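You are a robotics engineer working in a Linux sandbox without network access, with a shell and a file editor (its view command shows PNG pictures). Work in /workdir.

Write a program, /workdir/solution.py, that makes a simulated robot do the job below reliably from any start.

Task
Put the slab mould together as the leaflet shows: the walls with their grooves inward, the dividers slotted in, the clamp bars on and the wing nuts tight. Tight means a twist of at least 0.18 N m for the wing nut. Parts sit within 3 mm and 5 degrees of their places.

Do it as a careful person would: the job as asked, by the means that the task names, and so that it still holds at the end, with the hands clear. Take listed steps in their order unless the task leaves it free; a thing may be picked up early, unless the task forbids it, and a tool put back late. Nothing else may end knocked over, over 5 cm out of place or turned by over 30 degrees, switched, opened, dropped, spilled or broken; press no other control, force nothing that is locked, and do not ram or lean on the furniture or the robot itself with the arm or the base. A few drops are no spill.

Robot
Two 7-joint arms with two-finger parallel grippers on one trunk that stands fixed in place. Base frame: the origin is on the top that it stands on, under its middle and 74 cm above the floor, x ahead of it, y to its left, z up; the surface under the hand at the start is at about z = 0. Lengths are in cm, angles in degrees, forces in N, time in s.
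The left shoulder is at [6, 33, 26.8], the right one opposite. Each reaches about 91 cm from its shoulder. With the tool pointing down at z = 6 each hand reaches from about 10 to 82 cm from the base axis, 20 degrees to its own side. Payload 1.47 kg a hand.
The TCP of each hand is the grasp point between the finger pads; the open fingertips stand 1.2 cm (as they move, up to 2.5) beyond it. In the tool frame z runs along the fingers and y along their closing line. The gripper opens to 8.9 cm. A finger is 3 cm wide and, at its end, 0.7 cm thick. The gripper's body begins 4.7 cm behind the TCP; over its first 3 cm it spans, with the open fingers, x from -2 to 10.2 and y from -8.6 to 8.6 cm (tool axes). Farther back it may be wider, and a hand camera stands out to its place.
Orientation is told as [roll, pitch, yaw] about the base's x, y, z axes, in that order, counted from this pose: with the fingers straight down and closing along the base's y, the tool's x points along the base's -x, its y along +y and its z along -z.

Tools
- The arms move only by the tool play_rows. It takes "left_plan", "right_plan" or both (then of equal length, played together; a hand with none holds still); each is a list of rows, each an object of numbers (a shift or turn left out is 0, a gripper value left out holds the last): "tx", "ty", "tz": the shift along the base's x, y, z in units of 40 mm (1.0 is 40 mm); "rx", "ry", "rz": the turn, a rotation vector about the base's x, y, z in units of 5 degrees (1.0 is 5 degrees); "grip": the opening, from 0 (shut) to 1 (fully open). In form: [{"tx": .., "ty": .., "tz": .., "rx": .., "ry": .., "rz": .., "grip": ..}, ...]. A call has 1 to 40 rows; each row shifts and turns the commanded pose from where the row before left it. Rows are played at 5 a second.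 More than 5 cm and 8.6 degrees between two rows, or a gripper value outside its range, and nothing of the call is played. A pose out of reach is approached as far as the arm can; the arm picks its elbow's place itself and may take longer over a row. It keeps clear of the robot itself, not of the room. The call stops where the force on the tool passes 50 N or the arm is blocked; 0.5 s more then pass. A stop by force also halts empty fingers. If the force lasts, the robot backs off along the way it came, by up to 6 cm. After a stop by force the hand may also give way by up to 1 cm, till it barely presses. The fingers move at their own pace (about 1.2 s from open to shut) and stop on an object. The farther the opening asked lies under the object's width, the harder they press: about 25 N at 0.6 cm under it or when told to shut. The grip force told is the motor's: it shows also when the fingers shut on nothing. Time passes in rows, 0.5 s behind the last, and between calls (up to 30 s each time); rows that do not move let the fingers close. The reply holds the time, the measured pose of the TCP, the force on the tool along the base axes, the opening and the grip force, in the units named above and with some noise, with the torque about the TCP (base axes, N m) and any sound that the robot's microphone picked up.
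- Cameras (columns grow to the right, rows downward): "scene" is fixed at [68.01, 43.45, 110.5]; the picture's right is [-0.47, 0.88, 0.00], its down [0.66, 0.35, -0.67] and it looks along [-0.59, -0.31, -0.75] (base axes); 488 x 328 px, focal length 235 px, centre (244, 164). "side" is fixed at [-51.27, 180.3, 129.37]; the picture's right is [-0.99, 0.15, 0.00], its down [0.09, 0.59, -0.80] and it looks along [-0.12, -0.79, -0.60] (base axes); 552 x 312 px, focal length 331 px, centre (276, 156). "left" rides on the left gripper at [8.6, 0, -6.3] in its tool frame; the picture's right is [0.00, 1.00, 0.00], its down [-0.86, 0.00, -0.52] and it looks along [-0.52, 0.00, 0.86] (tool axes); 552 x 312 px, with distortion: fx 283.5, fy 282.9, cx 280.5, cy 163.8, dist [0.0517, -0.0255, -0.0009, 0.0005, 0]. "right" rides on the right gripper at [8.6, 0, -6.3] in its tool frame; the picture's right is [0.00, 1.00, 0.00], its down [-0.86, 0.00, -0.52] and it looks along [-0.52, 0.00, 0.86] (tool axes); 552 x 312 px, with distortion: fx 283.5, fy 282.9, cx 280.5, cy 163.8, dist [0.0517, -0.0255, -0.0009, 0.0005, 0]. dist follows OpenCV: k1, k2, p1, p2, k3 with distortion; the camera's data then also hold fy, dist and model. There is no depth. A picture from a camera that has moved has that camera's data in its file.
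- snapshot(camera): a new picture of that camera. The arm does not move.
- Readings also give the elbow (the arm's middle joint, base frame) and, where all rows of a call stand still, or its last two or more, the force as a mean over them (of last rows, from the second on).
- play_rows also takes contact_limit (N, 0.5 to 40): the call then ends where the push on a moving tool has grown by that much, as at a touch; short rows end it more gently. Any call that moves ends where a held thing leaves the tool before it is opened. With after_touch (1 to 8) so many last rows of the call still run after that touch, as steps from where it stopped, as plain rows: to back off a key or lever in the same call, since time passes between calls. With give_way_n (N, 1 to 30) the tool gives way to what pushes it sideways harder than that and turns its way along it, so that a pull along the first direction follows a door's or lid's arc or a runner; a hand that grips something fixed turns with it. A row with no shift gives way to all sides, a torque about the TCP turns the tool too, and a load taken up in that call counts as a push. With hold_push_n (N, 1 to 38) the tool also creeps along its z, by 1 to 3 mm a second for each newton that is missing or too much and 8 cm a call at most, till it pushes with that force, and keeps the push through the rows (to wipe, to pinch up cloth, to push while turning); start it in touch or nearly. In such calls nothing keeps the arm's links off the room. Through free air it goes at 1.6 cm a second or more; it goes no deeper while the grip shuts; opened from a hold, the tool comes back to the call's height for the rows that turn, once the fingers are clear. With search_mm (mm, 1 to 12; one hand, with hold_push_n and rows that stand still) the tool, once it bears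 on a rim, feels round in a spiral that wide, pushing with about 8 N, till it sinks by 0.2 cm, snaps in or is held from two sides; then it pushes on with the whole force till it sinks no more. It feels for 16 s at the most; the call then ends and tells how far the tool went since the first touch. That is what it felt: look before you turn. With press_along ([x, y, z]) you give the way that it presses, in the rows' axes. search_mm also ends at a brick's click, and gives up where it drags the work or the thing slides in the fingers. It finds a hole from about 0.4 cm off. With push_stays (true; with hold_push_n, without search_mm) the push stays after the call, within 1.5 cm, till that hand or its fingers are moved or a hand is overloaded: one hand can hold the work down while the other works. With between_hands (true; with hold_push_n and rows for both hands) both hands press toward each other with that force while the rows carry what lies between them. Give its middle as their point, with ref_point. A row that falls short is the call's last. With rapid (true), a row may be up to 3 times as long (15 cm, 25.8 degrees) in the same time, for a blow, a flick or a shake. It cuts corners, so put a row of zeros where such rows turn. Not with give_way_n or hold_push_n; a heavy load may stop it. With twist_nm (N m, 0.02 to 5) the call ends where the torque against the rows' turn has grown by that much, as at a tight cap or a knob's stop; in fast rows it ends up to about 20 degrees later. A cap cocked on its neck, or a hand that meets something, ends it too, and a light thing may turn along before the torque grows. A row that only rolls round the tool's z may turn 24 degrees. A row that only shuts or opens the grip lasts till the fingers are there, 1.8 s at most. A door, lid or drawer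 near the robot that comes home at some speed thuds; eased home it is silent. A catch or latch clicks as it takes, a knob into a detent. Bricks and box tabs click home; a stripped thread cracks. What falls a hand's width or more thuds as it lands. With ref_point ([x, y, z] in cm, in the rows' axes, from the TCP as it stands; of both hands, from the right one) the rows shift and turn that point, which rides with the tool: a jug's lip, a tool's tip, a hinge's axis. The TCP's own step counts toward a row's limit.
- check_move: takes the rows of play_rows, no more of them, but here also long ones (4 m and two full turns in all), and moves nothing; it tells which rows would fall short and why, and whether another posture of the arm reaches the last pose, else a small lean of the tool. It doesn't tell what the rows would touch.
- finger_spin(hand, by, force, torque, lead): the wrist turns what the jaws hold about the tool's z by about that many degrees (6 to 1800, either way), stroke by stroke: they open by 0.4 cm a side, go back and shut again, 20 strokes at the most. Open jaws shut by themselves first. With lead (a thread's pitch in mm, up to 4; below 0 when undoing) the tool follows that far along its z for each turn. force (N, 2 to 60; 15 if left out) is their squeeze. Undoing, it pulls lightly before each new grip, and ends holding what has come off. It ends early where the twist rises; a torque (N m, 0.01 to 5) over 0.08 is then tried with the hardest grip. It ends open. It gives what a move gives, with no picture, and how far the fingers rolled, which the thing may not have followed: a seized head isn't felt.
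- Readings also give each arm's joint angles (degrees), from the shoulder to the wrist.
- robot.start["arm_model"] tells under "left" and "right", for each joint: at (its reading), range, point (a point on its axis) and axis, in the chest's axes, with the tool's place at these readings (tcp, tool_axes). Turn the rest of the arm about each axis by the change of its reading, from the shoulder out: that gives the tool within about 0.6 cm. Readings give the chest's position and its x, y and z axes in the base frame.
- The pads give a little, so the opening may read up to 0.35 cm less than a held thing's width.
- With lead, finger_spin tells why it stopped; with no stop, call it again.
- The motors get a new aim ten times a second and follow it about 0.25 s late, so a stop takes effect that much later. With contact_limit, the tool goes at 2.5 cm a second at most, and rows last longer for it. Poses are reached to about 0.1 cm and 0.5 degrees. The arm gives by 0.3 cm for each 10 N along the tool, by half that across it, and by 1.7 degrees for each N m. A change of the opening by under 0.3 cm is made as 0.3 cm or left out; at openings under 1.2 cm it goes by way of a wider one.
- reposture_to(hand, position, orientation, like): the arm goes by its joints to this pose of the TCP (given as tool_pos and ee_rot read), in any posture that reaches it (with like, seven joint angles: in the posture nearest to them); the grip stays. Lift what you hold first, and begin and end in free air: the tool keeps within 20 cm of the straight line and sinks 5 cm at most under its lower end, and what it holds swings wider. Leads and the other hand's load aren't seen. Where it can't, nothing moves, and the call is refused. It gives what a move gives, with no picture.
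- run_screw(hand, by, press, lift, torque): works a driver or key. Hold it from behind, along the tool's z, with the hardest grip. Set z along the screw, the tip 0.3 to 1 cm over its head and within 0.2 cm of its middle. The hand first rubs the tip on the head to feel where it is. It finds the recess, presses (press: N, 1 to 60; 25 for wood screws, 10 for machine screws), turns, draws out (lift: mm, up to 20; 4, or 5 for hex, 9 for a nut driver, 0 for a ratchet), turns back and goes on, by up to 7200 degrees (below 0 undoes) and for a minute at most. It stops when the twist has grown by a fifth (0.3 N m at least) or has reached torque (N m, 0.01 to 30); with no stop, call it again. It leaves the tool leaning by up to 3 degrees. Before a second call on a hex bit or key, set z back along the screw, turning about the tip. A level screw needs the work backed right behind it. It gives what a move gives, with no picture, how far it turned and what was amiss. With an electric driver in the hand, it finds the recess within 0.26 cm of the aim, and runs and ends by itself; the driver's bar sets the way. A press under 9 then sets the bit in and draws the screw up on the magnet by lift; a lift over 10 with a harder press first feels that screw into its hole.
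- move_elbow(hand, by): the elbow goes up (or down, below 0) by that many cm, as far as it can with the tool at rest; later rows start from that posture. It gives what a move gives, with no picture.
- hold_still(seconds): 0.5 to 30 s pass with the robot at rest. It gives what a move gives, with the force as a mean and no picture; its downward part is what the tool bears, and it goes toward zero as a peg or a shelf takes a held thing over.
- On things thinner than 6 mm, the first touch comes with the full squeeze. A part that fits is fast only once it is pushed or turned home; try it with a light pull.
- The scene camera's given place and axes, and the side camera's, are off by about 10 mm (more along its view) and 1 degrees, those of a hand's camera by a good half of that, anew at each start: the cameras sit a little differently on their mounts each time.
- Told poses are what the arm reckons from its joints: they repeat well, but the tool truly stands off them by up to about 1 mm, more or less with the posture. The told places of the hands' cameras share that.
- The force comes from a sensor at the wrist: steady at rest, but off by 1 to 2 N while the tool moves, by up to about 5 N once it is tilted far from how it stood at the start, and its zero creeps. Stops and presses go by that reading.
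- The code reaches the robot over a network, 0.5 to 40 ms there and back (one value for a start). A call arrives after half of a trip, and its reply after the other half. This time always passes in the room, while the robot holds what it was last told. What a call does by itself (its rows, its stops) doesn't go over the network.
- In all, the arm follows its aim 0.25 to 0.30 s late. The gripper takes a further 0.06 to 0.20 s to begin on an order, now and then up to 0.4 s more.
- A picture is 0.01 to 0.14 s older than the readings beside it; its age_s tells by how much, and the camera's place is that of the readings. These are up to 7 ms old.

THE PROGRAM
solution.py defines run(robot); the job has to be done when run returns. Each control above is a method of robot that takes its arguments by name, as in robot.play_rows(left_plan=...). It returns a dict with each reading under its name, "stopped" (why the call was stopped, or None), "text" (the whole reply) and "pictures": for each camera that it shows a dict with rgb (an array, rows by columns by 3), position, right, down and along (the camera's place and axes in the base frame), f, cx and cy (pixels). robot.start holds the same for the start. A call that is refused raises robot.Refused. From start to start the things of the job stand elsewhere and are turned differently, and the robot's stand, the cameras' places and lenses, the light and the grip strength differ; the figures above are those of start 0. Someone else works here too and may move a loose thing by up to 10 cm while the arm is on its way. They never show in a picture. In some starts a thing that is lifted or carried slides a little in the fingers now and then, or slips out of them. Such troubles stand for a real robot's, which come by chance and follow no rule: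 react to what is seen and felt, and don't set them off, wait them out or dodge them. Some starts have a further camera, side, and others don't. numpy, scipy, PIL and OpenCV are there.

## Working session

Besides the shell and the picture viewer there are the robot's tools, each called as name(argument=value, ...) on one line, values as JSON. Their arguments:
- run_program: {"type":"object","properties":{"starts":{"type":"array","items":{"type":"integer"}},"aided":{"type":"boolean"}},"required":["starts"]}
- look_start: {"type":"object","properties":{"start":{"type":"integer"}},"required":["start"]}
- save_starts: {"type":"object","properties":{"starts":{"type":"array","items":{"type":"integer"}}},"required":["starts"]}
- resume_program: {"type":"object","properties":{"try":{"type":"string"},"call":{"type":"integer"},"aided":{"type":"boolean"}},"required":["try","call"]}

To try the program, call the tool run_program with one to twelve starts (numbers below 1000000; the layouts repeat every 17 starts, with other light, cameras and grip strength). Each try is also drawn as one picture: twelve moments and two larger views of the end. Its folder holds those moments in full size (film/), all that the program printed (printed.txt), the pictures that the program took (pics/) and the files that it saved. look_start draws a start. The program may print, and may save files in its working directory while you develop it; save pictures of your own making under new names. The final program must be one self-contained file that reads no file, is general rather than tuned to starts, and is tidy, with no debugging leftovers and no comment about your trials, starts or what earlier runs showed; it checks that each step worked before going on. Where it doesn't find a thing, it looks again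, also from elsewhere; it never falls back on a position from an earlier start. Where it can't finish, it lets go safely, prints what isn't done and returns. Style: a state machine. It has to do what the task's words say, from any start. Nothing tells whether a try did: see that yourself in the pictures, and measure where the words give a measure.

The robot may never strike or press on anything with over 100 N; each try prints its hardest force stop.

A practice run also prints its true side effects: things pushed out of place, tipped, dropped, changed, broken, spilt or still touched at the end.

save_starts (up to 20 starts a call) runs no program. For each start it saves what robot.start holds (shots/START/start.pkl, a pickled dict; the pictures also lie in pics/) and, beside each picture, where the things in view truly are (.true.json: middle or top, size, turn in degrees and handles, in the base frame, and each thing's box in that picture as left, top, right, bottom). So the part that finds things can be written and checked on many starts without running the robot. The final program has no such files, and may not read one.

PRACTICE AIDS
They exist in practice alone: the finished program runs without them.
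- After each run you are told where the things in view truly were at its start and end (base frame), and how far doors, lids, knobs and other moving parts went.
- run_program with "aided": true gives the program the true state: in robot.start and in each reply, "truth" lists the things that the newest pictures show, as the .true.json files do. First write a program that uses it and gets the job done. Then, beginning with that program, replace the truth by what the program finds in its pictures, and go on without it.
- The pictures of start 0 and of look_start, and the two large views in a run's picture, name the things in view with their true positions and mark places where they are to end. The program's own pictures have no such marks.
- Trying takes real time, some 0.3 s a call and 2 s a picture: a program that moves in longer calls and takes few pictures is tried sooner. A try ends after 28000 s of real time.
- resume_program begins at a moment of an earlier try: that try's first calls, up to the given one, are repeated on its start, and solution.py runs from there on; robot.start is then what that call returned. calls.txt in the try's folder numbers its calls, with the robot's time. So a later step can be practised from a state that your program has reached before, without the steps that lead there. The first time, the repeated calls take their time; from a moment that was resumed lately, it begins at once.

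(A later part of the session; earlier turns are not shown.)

```bash
cd /workdir && cut -c1-260 runs/012_start1/out.txt | uniq -c; echo; cut -c1-260 runs/012_start13/out.txt | uniq -c
```

```text
      1 == look_around 0 0.0
      1    reposture left [  34.    14.9   10.3   73.3   -2.6   91.9 -136.2]
      1    reposture right [-57.7 -27.5  19.1 116.1   8.7  90.1 139.5]
      1    reposture right [  35.4  -41.2  -42.5  114.6  -26.5   97.6 -121.5]
      1 == calibrate 20 31.4
      1    reposture left [ 58.9  38.7 -20.5  75.2  29.2  52.1 137.4]
      1    reposture left [ 36.9  43.9  21.3  72.2 -18.5  46.   19.4]
      1    reposture left [  42.    44.2   22.7   72.1  -33.4   47.9 -115.6]
      1    reposture left [ 37.5 -29.6 -12.4 127.5  -7.4  80.1   0.2]
      1    reposture right [-82.9 -39.5  35.6 135.6  21.8  79.4  55.4]
      1    reposture right [-61.1  22.8  73.2 107.3 -23.6  67.6 -99.4]
      1    reposture right [ 39.2  21.3 -32.1 104.1 -16.6  62.6  85.5]
      1 calibrate [0.3638740822689329, 0.9546313799621928] [ 60.19 -35.28  -0.05] 137.5390698359142 [array([ 0.17,  0.14,  0.77,  0.1 , -0.33, -0.03]), array([ 0.4 , -0.  ,  0.58,  0.26,  0.15,  0.54])] [array([0.98, 1.  , 1.02], dtype=float32), array([1.  , 1.  , 1.0
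      1 == survey 69 118.8
      1    reposture right [ 15.9  34.2 -21.3  77.3 -15.3  60.9  56.1]
      1    reposture right [-34.4  48.2  27.7  54.5  -2.   70.6 -42.8]
      1    reposture right [-22.  -29.7 -20.5 131.8 -17.1  75.8  -4.3]
      1    reposture right [ 12.2 -45.   24.1 131.9  17.2  90.4 -74.1]
      1    reposture right [ 32.6 -46.2  13.7 153.7  10.3  72.1  -5.7]
      1    reposture right [ 31.8 -39.1 -10.6 150.4  -6.8  68.2  -0.1]
      1 end 152 35

      1 == look_around 0 0.0
      1    reposture left [-85.9 -14.3  -2.6 106.9  -0.4  87.3  92. ]
      1    reposture left [ -50.3  -17.2  -31.6  106.6   -9.1   88.2 -141.7]
      1    reposture right [  43.8    5.4    5.6   85.6   -0.5   89.  -130.8]
      1 == calibrate 20 32.1
      1    reposture left [-104.7  -30.8   14.4  125.5    7.2   84.4  -17.6]
      2    TROUBLE no free way was found for the right hand
      1    reposture right [  4.2  34.   56.7  71.9   0.6  83.5 -74.1]
      1    reposture right [ -8.2 -31.3 -24.2 125.3  -1.2  83.3 -24.1]
      1    reposture left [-78.1 -51.8  26.6 133.6  20.8  94.6  39.9]
      1    reposture left [ 14.9 -30.8 -16.4 152.1   6.   72.6 -51.1]
      1    reposture left [ -7.  -29.5  21.7 149.6   6.8  74.9   0.5]
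      1    reposture left [ 10.6 -33.1  22.8 153.7  -7.2  71.   67.5]
      1 calibrate [0.3238827062356474, 0.8584794259242438] [30.04 27.88 -0.03] 89.0831116653793 [array([ 0.31, -0.51,  0.04,  0.33, -0.37, -0.29]), array([ 0.13,  0.19, -1.81, -0.03, -0.09, -0.56])] [array([1.02, 1.01, 0.98], dtype=float32), array([1., 1., 1.], dtype=
      1 == survey 101 139.0
      1    reposture left [  3.7 -36.3 -27.1 149.2 -28.9  72.5  95.1]
      1    reposture left [ 15.8 -16.3  27.3 132.6   8.1  62.3  -2.2]
      1    reposture left [  9.5 -28.5 -30.3 121.2 -14.   84.4 -13.1]
      1    reposture right [-33.8 -28.7  40.  118.   18.2  85.1  43.2]
      1    reposture right [  1.  -29.8 -27.7 122.8 -13.6  84.5 -10.6]
      1    reposture left [-29.6 -62.8  37.8 155.4  30.5  94.6 -20.3]
      1 end 182 38
```

```bash
cd /workdir; ls; ls runs; cat build.sh; wc -l src/*.py
```

```text
an1.py
base_lib.py
build.sh
cal1.py
devlog.py
exp1.py
exp2.py
exp3.py
exp4.py
fit_base.py
fit_div.py
fit_walls.py
fitgeo.py
gripfit.py
layouts.py
montage.py
o1.py
o2.py
off.py
out.txt
pics
runs
shots
show_truth.py
solution.py
src
start0
t1.py
t2.py
tmp
vlib.py
002_start0
003_start0
004_start0
005_start0
006_start0
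007_start0
008_start0
009_start0
010_start1
010_start13
011_start1
011_start13
012_start1
012_start13
#!/bin/bash
# usage: build.sh [extra dev files]
cd /workdir; cat src/*.py "$@" > solution.py; cat src/*.py > tmp/lib.py
  100 src/a_head.py
   74 src/b_boxes.py
  229 src/c_arm.py
  101 src/d_parts.py
  188 src/e_camera.py
  170 src/f_find.py
  139 src/g_room.py
   80 src/h_job.py
 1081 total
```

```bash
cd /workdir; cat src/a_head.py src/b_boxes.py src/c_arm.py
```

```text
"""Assembles the slab mould: long walls, short walls, dividers, clamp bars and wing nuts.

Lengths are in cm and angles in degrees. The job runs as a state machine (class Job).
"""
import contextlib
import functools
import itertools
import math

import cv2
import numpy as np
from scipy.spatial.transform import Rotation

HANDS = ("left", "right")
X, Y, Z = np.eye(3)
TOOL_DOWN = np.diag([-1.0, 1.0, -1.0])


class Trouble(Exception):
    """A step did not work; the state machine decides how to go on."""


# ---------------------------------------------------------------- poses

def spin(vector):
    """Rotation matrix of a rotation vector in degrees."""
    return cv2.Rodrigues(np.radians(np.asarray(vector, float)))[0]


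def spin_of(matrix):
    """Rotation vector in degrees of a rotation matrix."""
    return Rotation.from_matrix(matrix).as_rotvec(degrees=True)


def wrap(angle, period=360.0):
    return (angle + period / 2) % period - period / 2


def heading(vector):
    return math.degrees(math.atan2(vector[1], vector[0]))


def direction(angle):
    return np.array([math.cos(math.radians(angle)), math.sin(math.radians(angle)), 0.0])


def unit(vector):
    return vector / np.linalg.norm(vector)


class Pose:
    """A rigid placement: position p and axes R (as columns)."""

    def __init__(self, p=(0, 0, 0), R=None):
        self.p = np.array(p, float)
        self.R = np.eye(3) if R is None else np.array(R, float)

    def __matmul__(self, other):
        return Pose(self.p + self.R @ other.p, self.R @ other.R)

    def __call__(self, points):
        return np.asarray(points, float) @ self.R.T + self.p

    def local(self, points):
        return (np.asarray(points, float) - self.p) @ self.R

    def inv(self):
        return Pose(-self.p @ self.R, self.R.T)

    def moved(self, shift):
        return Pose(self.p + shift, self.R)

    def raised(self, height):
        return self.moved(height * Z)

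    def at_height(self, height):
        return self.raised(height - self.p[2])

    def turned(self, vector, about=None):
        """This pose turned by a rotation vector (outer axes) about a point."""
        about = self.p if about is None else np.asarray(about, float)
        turn = spin(vector)
        return Pose(about + turn @ (self.p - about), turn @ self.R)

    def gap(self, other):
        """Shift and turn (outer axes) that lead from this pose to the other."""
        return other.p - self.p, spin_of(other.R @ self.R.T)

    @property
    def yaw(self):
        return heading(self.R[:, 0])


def flat(x, y, z=0.0, yaw=0.0):
    return Pose((x, y, z), spin(yaw * Z))


def tool_axes(yaw, pitch=0.0, roll=0.0):
    return spin(yaw * Z) @ spin(pitch * Y) @ spin(roll * X) @ TOOL_DOWN



# ---------------------------------------------------------------- boxes

class Boxes:
    """A set of boxes in any orientation; they stand for all that can hide or hit something."""

    def __init__(self, centres=(), axes=(), halves=()):
        self.centres = np.reshape(centres, (-1, 3)).astype(float)
        self.axes = np.reshape(axes, (-1, 3, 3)).astype(float)
        self.halves = np.reshape(halves, (-1, 3)).astype(float)

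    @staticmethod
    def spanning(*spans):
        """Upright boxes, each given as (x0, x1, y0, y1, z0, z1)."""
        ends = np.reshape(spans, (-1, 3, 2))
        return Boxes(ends.mean(2), [np.eye(3)] * len(ends), np.abs(ends[..., 1] - ends[..., 0]) / 2)

    @staticmethod
    def rod(start, end, radius, overhang=0.0):
        along = unit(end - start)
        across = unit(np.cross(along, X if abs(along[2]) > 0.9 else Z))
        return Boxes((start + end) / 2, np.c_[along, across, np.cross(along, across)],
                     (np.linalg.norm(end - start) / 2 + overhang, radius, radius))

    @staticmethod
    def column(x, y, radius, low, high):
        """A round column, as three boxes that make a hexagon."""
        return Boxes([(x, y, (low + high) / 2)] * 3, [spin(60 * turn * Z) for turn in range(3)],
                     [(radius, 0.58 * radius, (high - low) / 2)] * 3)

    def __add__(self, other):
        return Boxes(np.r_[self.centres, other.centres], np.r_[self.axes, other.axes],
                     np.r_[self.halves, other.halves])

    def placed(self, pose):
        return Boxes(pose(self.centres), pose.R @ self.axes, self.halves)

    def grown(self, margin):
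        return Boxes(self.centres, self.axes, self.halves + margin)

    def corners(self):
        signs = np.array([(x, y, z) for x in (-1, 1) for y in (-1, 1) for z in (-1, 1)])
        return self.centres[:, None] + (signs * self.halves[:, None]) @ self.axes.transpose(0, 2, 1)

    def distance(self, other):
        """Lower bound of the gap between two sets (separating axes); below 0 they overlap."""
        if not len(self.centres) or not len(other.centres):
            return math.inf
        ours, theirs = np.broadcast_arrays(self.axes.transpose(0, 2, 1)[:, None],
                                           other.axes.transpose(0, 2, 1)[None])
        crossed = np.cross(ours[:, :, :, None], theirs[:, :, None]).reshape(*ours.shape[:2], 9, 3)
        crossed /= np.maximum(np.linalg.norm(crossed, axis=3, keepdims=True), 1e-3)
        tests = np.concatenate([ours, theirs, crossed], 2)
        apart = np.abs(tests @ (other.centres[None] - self.centres[:, None])[..., None])
        apart -= np.abs(tests @ self.axes[:, None]) @ self.halves[:, None, :, None]
        apart -= np.abs(tests @ other.axes[None]) @ other.halves[None, :, :, None]
        return float(apart.max(2).min())

    def hide(self, points, eye, slack=0.0):
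        """Which points lie behind a box as seen from the eye, by more than the slack."""
        rays = points - eye
        last = 1 - slack / np.linalg.norm(rays, axis=1)
        hidden = np.zeros(len(points), bool)
        for centre, axes, half in zip(self.centres, self.axes, self.halves):
            start, way = (eye - centre) @ axes, rays @ axes + 1e-9
            low, high = (-half - start) / way, (half - start) / way
            enter, leave = np.minimum(low, high).max(1), np.maximum(low, high).min(1)
            hidden |= (enter < leave) & (enter > 0) & (enter < last)
        return hidden


def joined(sets):
    return sum(sets, Boxes())

# ---------------------------------------------------------------- arms

FULL_OPEN = 8.87
CAMERA_AT = np.array([8.6, 0.0, -6.3])
CAMERA_SLANT = 31.2
CAMERA_ALONG = spin(-CAMERA_SLANT * Y) @ Z


def finger_reach(opening):
    """How far the fingertips stand beyond the TCP at this opening."""
    return float(np.interp(opening, [0, 1.3, 2.7, 4.0, 5.0, 6.2, 7.5, 8.87],
                           [2.47, 2.53, 2.52, 2.44, 2.32, 2.09, 1.73, 1.24]))


def finger_boxes(opening):
    tip, pad, spans = finger_reach(opening), opening / 2, []
    for side in (1, -1):
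        spans += [(-1.55, 1.55, side * pad, side * (pad + 0.7), tip - 5.0, tip),
                  (-1.0, 1.0, side * pad, side * (pad + 1.3), tip - 5.0, tip - 1.1),
                  (-1.7, 1.7, side * max(pad - 0.3, 0), side * (pad + 3.0), -4.7, tip - 4.3)]
    return Boxes.spanning(*spans)


def gripper_boxes(opening):
    """The fingers, the gripper's body and the camera, in the tool's frame."""
    knuckle = 6.2 + 0.27 * opening
    return finger_boxes(opening) + Boxes.spanning(
        (-2.0, 2.0, -knuckle, knuckle, -9.5, -4.7), (-3.8, 3.8, -5.6, 5.6, -17.0, -6.0),
        (3.8, 10.2, -2.0, 2.0, -10.5, -4.7))


class Chain:
    """Kinematics of one arm."""

    def __init__(self, model, chest):
        self.zero = np.array(model["at"], float)
        self.limits = np.array(model["range"], float)
        self.points = chest(model["point"])
        self.axes = np.array(model["axis"], float) @ chest.R.T
        self.axes /= np.linalg.norm(self.axes, axis=1)[:, None]
        axes = Rotation.from_matrix(np.array(model["tool_axes"], float).T).as_matrix()
        self.tool = chest @ Pose(model["tcp"], axes)
        self.shoulder = self.points[0]
        self.sense = np.sign(self.axes[0, 2])

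    def frames(self, joints):
        """The tool's pose, and a point and the axis of every joint."""
        R, p = np.eye(3), np.zeros(3)
        points, axes = [], []
        for point, axis, angle in zip(self.points, self.axes, joints - self.zero):
            points.append(R @ point + p)
            axes.append(R @ axis)
            R = R @ spin(axis * angle)
            p = points[-1] - R @ point
        return Pose(p, R) @ self.tool, np.array(points), np.array(axes)

    def links(self, joints):
        """Boxes around the upper arm, the forearm and the wrist."""
        tool, points, _ = self.frames(joints)
        return (Boxes.rod(points[1], points[2], 8.0, 5.0) + Boxes.rod(points[3], points[4], 7.5, 5.0)
                + Boxes.rod(points[4], points[6], 5.5, 4.5) + Boxes.rod(points[6], tool(-16 * Z), 4.2))

    def solve(self, pose, loosely=False):
        """Elbow-up joint angles for a tool pose, or None where it is out of reach."""
        azimuth = heading(pose.p - 25 * pose.R[:, 2] - self.shoulder)
        side = pose.R[:, 1]
        roll = (heading(side) - 90 - azimuth) % 360 if abs(side[2]) < 0.7 else \
            (heading(-pose.R[:, 0]) - azimuth) % 360
        joints = np.array([self.sense * azimuth, 0, 0, 115, 0, 65, self.sense * (180 - roll)])
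        free = [0, 1, 3, 4, 5, 6]
        for _ in range(40):
            tool, points, axes = self.frames(joints)
            shift, turn = tool.gap(pose)
            error = np.r_[shift, 20 * np.radians(turn)]
            if np.linalg.norm(error) < 0.02:
                joints[6] = wrap(joints[6])
                return joints if loosely or self.margin(joints) > 0 else None
            jacobian = np.c_[np.cross(axes, tool.p - points), 20 * axes].T[:, free]
            step = np.degrees(jacobian.T @ np.linalg.solve(jacobian @ jacobian.T + 0.3 * np.eye(6), error))
            joints[free] += step * min(1.0, 20 / np.abs(step).max())
        return None

    def margin(self, joints):
        """Degrees left to the nearest joint limit or to the stretched elbow."""
        return min((joints - self.limits[:, 0]).min(), (self.limits[:, 1] - joints).min(), joints[3] - 27)


def row(shift=(0, 0, 0), turn=(0, 0, 0), opening=None):
    values = dict(zip(("tx", "ty", "tz", "rx", "ry", "rz"),
                      [float(v) / 4 for v in shift] + [float(v) / 5 for v in turn]))
    if opening is not None:
        values["grip"] = float(np.clip(opening / FULL_OPEN, 0, 1))
    return values


def rows_between(start, end, step=3.0, turn_step=7.5):
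    shift, turn = start.gap(end)
    count = max(1, math.ceil(max(np.linalg.norm(shift) / step, np.linalg.norm(turn) / turn_step)))
    return [row(shift / count, turn / count)] * count


class Link:
    """The robot and its newest readings."""

    def __init__(self, robot):
        self.robot = robot
        self.reading = dict(robot.start)

    def call(self, name, **arguments):
        try:
            reply = getattr(self.robot, name)(**arguments)
        except self.robot.Refused as refusal:
            raise Trouble(f"{name} was refused: {refusal}") from None
        self.reading.update(reply)
        return reply


class Arm:
    """Moves of one hand."""

    def __init__(self, link, hand):
        self.link, self.hand = link, hand
        start = link.robot.start
        chest = Pose(start["chest position"], Rotation.from_matrix(np.array(start["chest axes"]).T).as_matrix())
        self.chain = Chain(start["arm_model"][hand], chest)
        self.pedestal = Boxes.column(*self.chain.shoulder[:2], 6.4, 0, 1.5) + \
            Boxes.column(*self.chain.shoulder[:2], 5.0, 0, 15) + Boxes.column(*self.chain.shoulder[:2], 7.5, 15, 33)
        self.load_boxes = Boxes()
        self.eye = Eye()

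    def read(self, name):
        return np.array(self.link.reading[f"{self.hand}_{name}"], float)

    @property
    def pose(self):
        turn = Rotation.from_euler("xyz", self.read("ee_rot"), degrees=True).as_matrix()
        return Pose(self.read("tool_pos"), turn @ TOOL_DOWN)

    @property
    def opening(self):
        return float(self.read("gripper_width"))

    @property
    def boxes(self):
        """The whole arm as it stands now."""
        hand = gripper_boxes(self.opening).placed(self.pose)
        return self.pedestal + self.chain.links(self.read("joint angles")) + hand

    def play(self, rows, **options):
        """Plays rows; returns why they were stopped, or None."""
        for first in range(0, len(rows), 40):
            reply = self.link.call("play_rows", **{f"{self.hand}_plan": rows[first:first + 40]}, **options)
            if reply["stopped"]:
                return reply["stopped"]
        return None

    def arrive(self, rows, goal):
        stopped = self.play(rows + [row()])
        shift, turn = self.pose.gap(goal)
        if stopped or np.linalg.norm(shift) > 0.6 or np.linalg.norm(turn) > 2:
            raise Trouble(f"the {self.hand} hand did not arrive: {stopped or 'it fell short'}")

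    def line(self, goal, step=3.0):
        """A straight move through free air."""
        self.follow([goal], step)

    def follow(self, path, step=3.0):
        """Moves through a list of poses in free air."""
        legs = zip([self.pose] + path, path)
        self.arrive([each for start, end in legs for each in rows_between(start, end, step)], path[-1])

    def straighten(self):
        """Brings the elbow back over the arm where it has wandered off sideways."""
        plain = self.chain.solve(self.pose)
        if plain is not None:
            elbows = [self.chain.frames(joints)[1][2:4] for joints in (plain, self.read("joint angles"))]
            if np.linalg.norm(elbows[0] - elbows[1], axis=1).max() > 4:
                self.reposture(self.pose)

    def reposture(self, goal):
        """Goes to a pose by the joints, into the elbow-up posture."""
        joints = self.chain.solve(goal)
        if joints is None:
            raise Trouble(f"a pose is out of the {self.hand} hand's reach")
        angles = Rotation.from_matrix(goal.R @ TOOL_DOWN).as_euler("xyz", degrees=True)
        self.link.call("reposture_to", hand=self.hand, position=goal.p.tolist(),
                       orientation=angles.tolist(), like=joints.tolist())

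    def set_opening(self, opening):
        self.play([row(opening=opening), row(), row()])
        return self.opening

    def load(self):
        """Force and torque on the tool at rest."""
        self.play([row()] * 3)
        return self.read("contact_force"), self.read("wrist_torque")

    def feel(self, shift, limit=3.0, step=0.15):
        """Moves until the tool touches something; tells whether it did."""
        shift = np.asarray(shift, float)
        count = max(1, math.ceil(np.linalg.norm(shift) / step))
        return self.play([row(shift / count)] * count, contact_limit=limit) is not None

    def settle(self, goal, reach=0.03, turn=0.09, tilt=0.13):
        """Brings the tool very near a pose.

        The arm comes to rest up to half a control step from its aim, and differently after each
        little excursion; so it makes excursions until the reading is good.
        """
        stages = ((lambda s, t: np.linalg.norm(t[:2]) < tilt, np.zeros(3), goal.R @ [0.9, 0.9, 0]),
                  (lambda s, t: abs(t[2]) < turn, np.zeros(3), 1.3 * Z),
                  (lambda s, t: np.linalg.norm(s[:2]) < reach and abs(s[2]) < 0.08, 0.5 * Z, np.zeros(3)))
        for stage, (good, away, twist) in enumerate(stages):
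            for attempt in range(14):
                shift, angles = self.pose.gap(goal)
                if good(shift, angles):
                    break
                gain = 1.0 if attempt == 0 else 0.45
                angles = angles * ([1, 1, 1], [0, 0, 1], [0, 0, 0])[stage]
                lift = away if stage else 0.3 * Z
                self.play([row(lift + gain * shift, twist + gain * angles), row(-lift, -twist), row()])


def looking_at(point, distance, yaw, slant):
    """The tool pose from which the hand camera looks at a point, so many degrees off the vertical."""
    R = tool_axes(yaw, CAMERA_SLANT - slant)
    return Pose(np.asarray(point, float) - R @ (CAMERA_AT + distance * CAMERA_ALONG), R)
```

```bash
cd /workdir; cat src/d_parts.py src/e_camera.py
```

```text
# ---------------------------------------------------------------- the parts

PLATE_TOP = 2.0
FLOOR_TOP = 2.6
RIM = 7.0
STUD_TOP = 9.4
STUDS = [(x, y) for x in (9.0, -9.0) for y in (11.0, -11.0)]
HOLDER_TOP = 0.8
GROOVE_DEPTH = 0.4
CELL = 2.87

# Mixes of red, green and blue in which a top face is brighter than what lies beside it.
WHITE_TINT = np.array([0.0, 0.3, 1.0])
WOOD_TINT = np.array([1.0, 0.0, -0.6])
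BLUE_TINT = np.array([-1.2, 1.0, 0.7])
RED_TINT = np.array([1.0, -1.0, 0.0])


class Outline:
    """Points along the edges of level faces. Each face is (corners anticlockwise, z, depth, tint)."""

    def __init__(self, faces):
        samples = []
        for corners, z, depth, tint in faces:
            for start, end in zip(corners, corners[1:] + corners[:1]):
                start, end = np.r_[start, z], np.r_[end, z]
                length, along = np.linalg.norm(end - start), unit(end - start)
                count = max(1, round(length / (0.06 if length < 1.5 else 0.15 if length < 3 else 0.25)))
                for at in (np.arange(count) + 0.5) * length / count:
                    samples.append((start + at * along, along, min(at, length - at), depth, tint))
        self.points, self.along, self.inset, self.depth, self.tint = map(np.array, zip(*samples))
        self.outward = np.cross(self.along, Z)


def rectangle(x0, x1, y0, y1):
    return [(x0, y0), (x1, y0), (x1, y1), (x0, y1)]


class Kind:
    """The shape of a part: x along its length, z up, the origin in the middle of its foot."""

    def __init__(self, name, size, faces, boxes=None):
        self.name = name
        self.size = np.array(size, float)
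        self.length, self.width, self.height = size
        self.outline = Outline(faces)
        self.boxes = boxes or Boxes(self.height / 2 * Z, np.eye(3), self.size / 2)


def wall(name, length, grooves):
    """A wall whose grooves, given as (place, width), face its +y."""
    corners = [(-length / 2, 0.6), (-length / 2, -0.6), (length / 2, -0.6), (length / 2, 0.6)]
    for place, width in sorted(grooves, reverse=True):
        high, low = place + width / 2, place - width / 2
        corners += [(high, 0.6), (high, 0.6 - GROOVE_DEPTH), (low, 0.6 - GROOVE_DEPTH), (low, 0.6)]
    return Kind(name, (length, 1.2, 5.0), [(corners, 5.0, 5.0, WOOD_TINT)])


def divider(name, length, top_slots):
    ends = [-length / 2] + [place + side for place in top_slots for side in (-0.26, 0.26)] + [length / 2]
    faces = [(rectangle(x0, x1, -0.2, 0.2), 4.4, 4.4, BLUE_TINT) for x0, x1 in zip(ends[::2], ends[1::2])]
    return Kind(name, (length, 0.4, 4.4), faces)


def clamp_bar():
    holes = [[(x + 0.33 * math.cos(a), -0.33 * math.sin(a)) for a in np.arange(12) * math.pi / 6] for x in (-11, 11)]
    faces = [(corners, 1.2, 1.2, RED_TINT) for corners in [rectangle(-12.2, 12.2, -1.1, 1.1)] + holes]
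    return Kind("clamp bar", (24.4, 2.2, 1.2), faces)


def mould_base():
    ledges = [(-7.47, 7.47, y - 0.37, y + 0.37) for y in (-9.86, 9.86)]
    ledges += [(x - 0.44, x + 0.44, y - 0.97, y + 0.97) for x in (-11.34, 11.34) for y in (-8.8, 8.8)]
    levels = [((-12.16, 12.16, -12.36, 12.36), 0.0, PLATE_TOP, WOOD_TINT),
              ((-8.36, 8.36, -8.16, 8.16), PLATE_TOP, FLOOR_TOP, WHITE_TINT)]
    levels += [(ledge, PLATE_TOP, PLATE_TOP + 0.8, WOOD_TINT) for ledge in ledges]
    spans = [span + (low, high) for span, low, high, _ in levels]
    spans += [(x - 0.3, x + 0.3, y - 0.3, y + 0.3, PLATE_TOP, STUD_TOP) for x, y in STUDS]
    faces = [(rectangle(*span), high, high - low, tint) for span, low, high, tint in levels]
    return Kind("base", (24.4, 24.8, PLATE_TOP), faces, Boxes.spanning(*spans))


BASE = mould_base()
LONG_WALL = wall("long wall", 21.6, [(-9.0, 1.32), (-CELL, 0.52), (CELL, 0.52), (9.0, 1.32)])
SHORT_WALL = wall("short wall", 17.08, [(0.0, 0.52)])
TWO_SLOT = divider("two-slot divider", 17.48, [-CELL, CELL])
ONE_SLOT = divider("one-slot divider", 17.08, [])
BAR = clamp_bar()


class Thing:
    """A part and where it is."""

    def __init__(self, kind, pose):
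        self.kind, self.pose = kind, pose

    @property
    def boxes(self):
        return self.kind.boxes.placed(self.pose)


# ---------------------------------------------------------------- pictures

class Eye:
    """What has been learnt about a hand's camera: how it sits on its mount, and its colour cast."""

    def __init__(self):
        self.error = np.zeros(6)
        self.balance = np.ones(3, np.float32)

    @property
    def correction(self):
        return Pose(self.error[:3], spin(self.error[3:]))


class View:
    """One picture of a hand's camera, with the robot's parts that stood in its way."""

    def __init__(self, picture, eye, robot_boxes):
        self.rgb = np.asarray(picture["rgb"], np.uint8)
        self.eye, self.robot_boxes = eye, robot_boxes
        axes = np.c_[picture["right"], picture["down"], picture["along"]]
        self.told = Pose(picture["position"], Rotation.from_matrix(axes).as_matrix())
        self.focal = np.array([picture["f"], picture.get("fy", picture["f"])], float)
        self.centre = np.array([picture["cx"], picture["cy"]], float) - 0.5
        self.lens = np.array(picture.get("dist", np.zeros(5)), float)
        self.size = np.array(self.rgb.shape[1::-1])

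    @property
    def pose(self):
        return self.told @ self.eye.correction

    def colours(self, blur=0.7):
        return cv2.GaussianBlur(self.rgb * self.eye.balance, (0, 0), blur)

    def project(self, points):
        """Pixels of points; those behind the camera or far off its axis land outside the picture."""
        local = self.pose.local(points)
        x, y = np.moveaxis(local[..., :2] / np.maximum(local[..., 2:], 1e-3), -1, 0)
        k1, k2, p1, p2, k3 = self.lens
        r2 = np.minimum(x * x + y * y, 2.0)
        gain = 1 + r2 * (k1 + r2 * (k2 + r2 * k3))
        bent = np.stack([x * gain + 2 * p1 * x * y + p2 * (r2 + 2 * x * x),
                         y * gain + 2 * p2 * x * y + p1 * (r2 + 2 * y * y)], -1)
        return np.where((r2 < 2.0)[..., None], bent * self.focal + self.centre, -1000.0)

    def within(self, pixels, border=2.0):
        return ((pixels > border) & (pixels < self.size - 1 - border)).all(-1)

    def free_mask(self, others=Boxes()):
        """1 where neither the robot nor one of the other boxes is in the picture."""
        mask = np.pad(np.ones(self.size[::-1] - 4, np.float32), 2)
        for corners in self.pose.local((self.robot_boxes + others).corners()):
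            front, back = corners[corners[:, 2] > 0.5], corners[corners[:, 2] <= 0.5]
            if len(front):
                cuts = [a + (b - a) * (a[2] - 0.5) / (a[2] - b[2]) for a in front for b in back]
                points = np.vstack([front] + cuts)
                pixels = points[:, :2] / points[:, 2:] * self.focal * 1.015 + self.centre
                cv2.fillConvexPoly(mask, cv2.convexHull(pixels.round().astype(np.int32)), 0.0)
        return mask


def sample(image, pixels, how=cv2.INTER_LINEAR):
    """Values of an image at pixels given as a table (rows, columns, 2)."""
    return cv2.remap(image, pixels.astype(np.float32), None, how)


# ---------------------------------------------------------------- fitting edges

class Match:
    """The edges in a view that lie nearest to a thing's outline."""

    def __init__(self, view, colours, thing, blockers, reach):
        outline, camera = thing.kind.outline, view.pose
        points = thing.pose(outline.points)
        at = view.project(points)
        along = view.project(thing.pose(outline.points + 0.05 * outline.along)) - at
        scale = np.linalg.norm(along, axis=1) / 0.05 + 1e-9
        along /= 0.05 * scale[:, None]
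        normal = along[:, ::-1] * [-1, 1]
        outward = view.project(thing.pose(outline.points + 0.05 * outline.outward)) - at
        normal *= np.sign((normal * outward).sum(1))[:, None]
        foot = view.project(thing.pose(outline.points - outline.depth[:, None] * Z))
        flank = ((foot - at) * normal).sum(1)
        usable = view.within(at, reach + 3) & ((flank < 0.3) | (flank > 4))
        usable &= (outline.inset * scale > 2) | (outline.inset > 0.08) & (scale > 12) & (outline.inset * scale > 1.2)
        keep = np.flatnonzero(usable)
        keep = keep[~(blockers + view.robot_boxes + thing.boxes.grown(-0.03)).hide(points[keep], camera.p)]
        self.index, self.points = keep, points[keep]
        self.offset, self.strength = self._search(colours, at[keep], normal[keep], along[keep],
                                                  outline.tint[keep], reach)
        local, normal = camera.local(self.points), normal[keep]
        pull = np.c_[normal, -(normal * local[:, :2]).sum(1) / local[:, 2]] * view.focal[0] / local[:, 2:]
        self.pull = pull @ camera.R.T

    @staticmethod
    def _search(colours, at, normal, along, tint, reach):
        """Offset in pixels and strength of the best step across each point."""
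        if not len(at):
            return np.zeros(0), np.zeros(0)
        offsets = np.arange(-round(2 * reach) - 2, round(2 * reach) + 3) / 2
        line = at[:, None] + offsets[:, None] * normal[:, None]
        profile = sum(sample(colours, line + side * along[:, None], cv2.INTER_CUBIC) for side in (-1, 0, 1)) / 3
        step = profile[:, :-2] - profile[:, 2:]
        size = np.linalg.norm(step, axis=2) * ((step * tint[:, None]).sum(2) > 0)
        before, peak, after = size[:, :-2], size[:, 1:-1], size[:, 2:]
        offsets = offsets[2:-2]
        merit = peak * ((peak >= before) & (peak > after) & (before > 0) & (after > 0))
        best = np.arange(len(at)), np.argmax(merit * np.exp(-(offsets / reach) ** 2), 1)
        bend = np.minimum(before[best] - 2 * peak[best] + after[best], -1e-6)
        return offsets[best[1]] + np.clip(0.25 * (before[best] - after[best]) / bend, -0.5, 0.5), merit[best]

    @property
    def hits(self):
        return (np.abs(self.offset) < 0.8) & (self.strength > 3)

    def rates(self, centre, axes):
        """How the outline's pixels move with a shift (cm) and a turn (degrees) in these axes."""
        return np.c_[self.pull @ axes, np.radians(np.cross(self.points - centre, self.pull)) @ axes]


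class Group:
    """Things that a fit moves as one, and how far they may be off: 3 shifts and 3 turns in given axes."""

    def __init__(self, things, doubt, frame=None):
        self.things, self.doubt = list(things), np.maximum(np.array(doubt, float), 1e-4)
        self.frame = frame or self.things[0].pose
        self.total = np.zeros(6)
        self.motion = Pose()
        self.seen = self.hits = 0
        self.spread = self.doubt

    def move(self, step):
        motion = self.frame @ Pose(step[:3], spin(step[3:])) @ self.frame.inv()
        for thing in self.things:
            thing.pose = motion @ thing.pose
        self.total += step
        self.motion = motion @ self.motion

    @property
    def quality(self):
        """Share of the outline in sight that was found in its place."""
        return self.hits / max(self.seen, 20)


RESTING = (1.0, 1.0, 0.0, 0.0, 0.0, 4.0)
MOUNT_DOUBT = np.array([0.6, 0.6, 0.6, 0.7, 0.7, 0.7])
COARSE, FINE = (7, 5, 3, 2, 1.5), (3, 2, 1.5)


def fit(views, groups, scenery=(), eyes=(), reaches=COARSE):
    """Moves the groups, and corrects the eyes, till the outlines lie on the edges in the views."""
    pictures = [view.colours() for view in views]
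    moving = [thing for group in groups for thing in group.things]
    everything = moving + [thing for thing in scenery if thing not in moving]
    doubt = np.concatenate([group.doubt for group in groups] + [MOUNT_DOUBT] * len(eyes))
    for reach in reaches:
        tables, offsets, weights = [], [], []
        for place, group in enumerate(groups):
            group.seen = group.hits = 0
            for thing in group.things:
                blockers = joined(other.boxes for other in everything if other is not thing).grown(0.15)
                for view, colours in zip(views, pictures):
                    match = Match(view, colours, thing, blockers, reach)
                    table = np.zeros((len(match.points), len(doubt)))
                    table[:, 6 * place:6 * place + 6] = match.rates(group.frame.p, group.frame.R)
                    if view.eye in eyes:
                        first = 6 * (len(groups) + eyes.index(view.eye))
                        table[:, first:first + 6] = -match.rates(view.pose.p, view.pose.R)
                    tables.append(table)
                    offsets.append(match.offset)
                    weights.append(np.clip((match.strength - 2) / 8, 0, 1) / 0.5 ** 2)
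                    group.seen += len(match.points)
                    group.hits += int(match.hits.sum())
        table, offset, weight = np.vstack(tables), np.concatenate(offsets), np.concatenate(weights)
        total = np.concatenate([group.total for group in groups] + [eye.error for eye in eyes])
        step = np.zeros(len(doubt))
        for scale in np.geomspace(reach, reach / 5, 5):
            trust = weight / (1 + ((offset - table @ step) / scale) ** 2)
            normal = table.T @ (table * trust[:, None]) + np.diag(doubt ** -2)
            step = np.linalg.solve(normal, table.T @ (trust * offset) - total / doubt ** 2)
        spread = np.sqrt(np.diag(np.linalg.inv(normal))).reshape(-1, 6)
        for group, own, own_spread in zip(groups, step.reshape(-1, 6), spread):
            group.move(own)
            group.spread = own_spread
        for eye, own in zip(eyes, step.reshape(-1, 6)[len(groups):]):
            eye.error = eye.error + own
```

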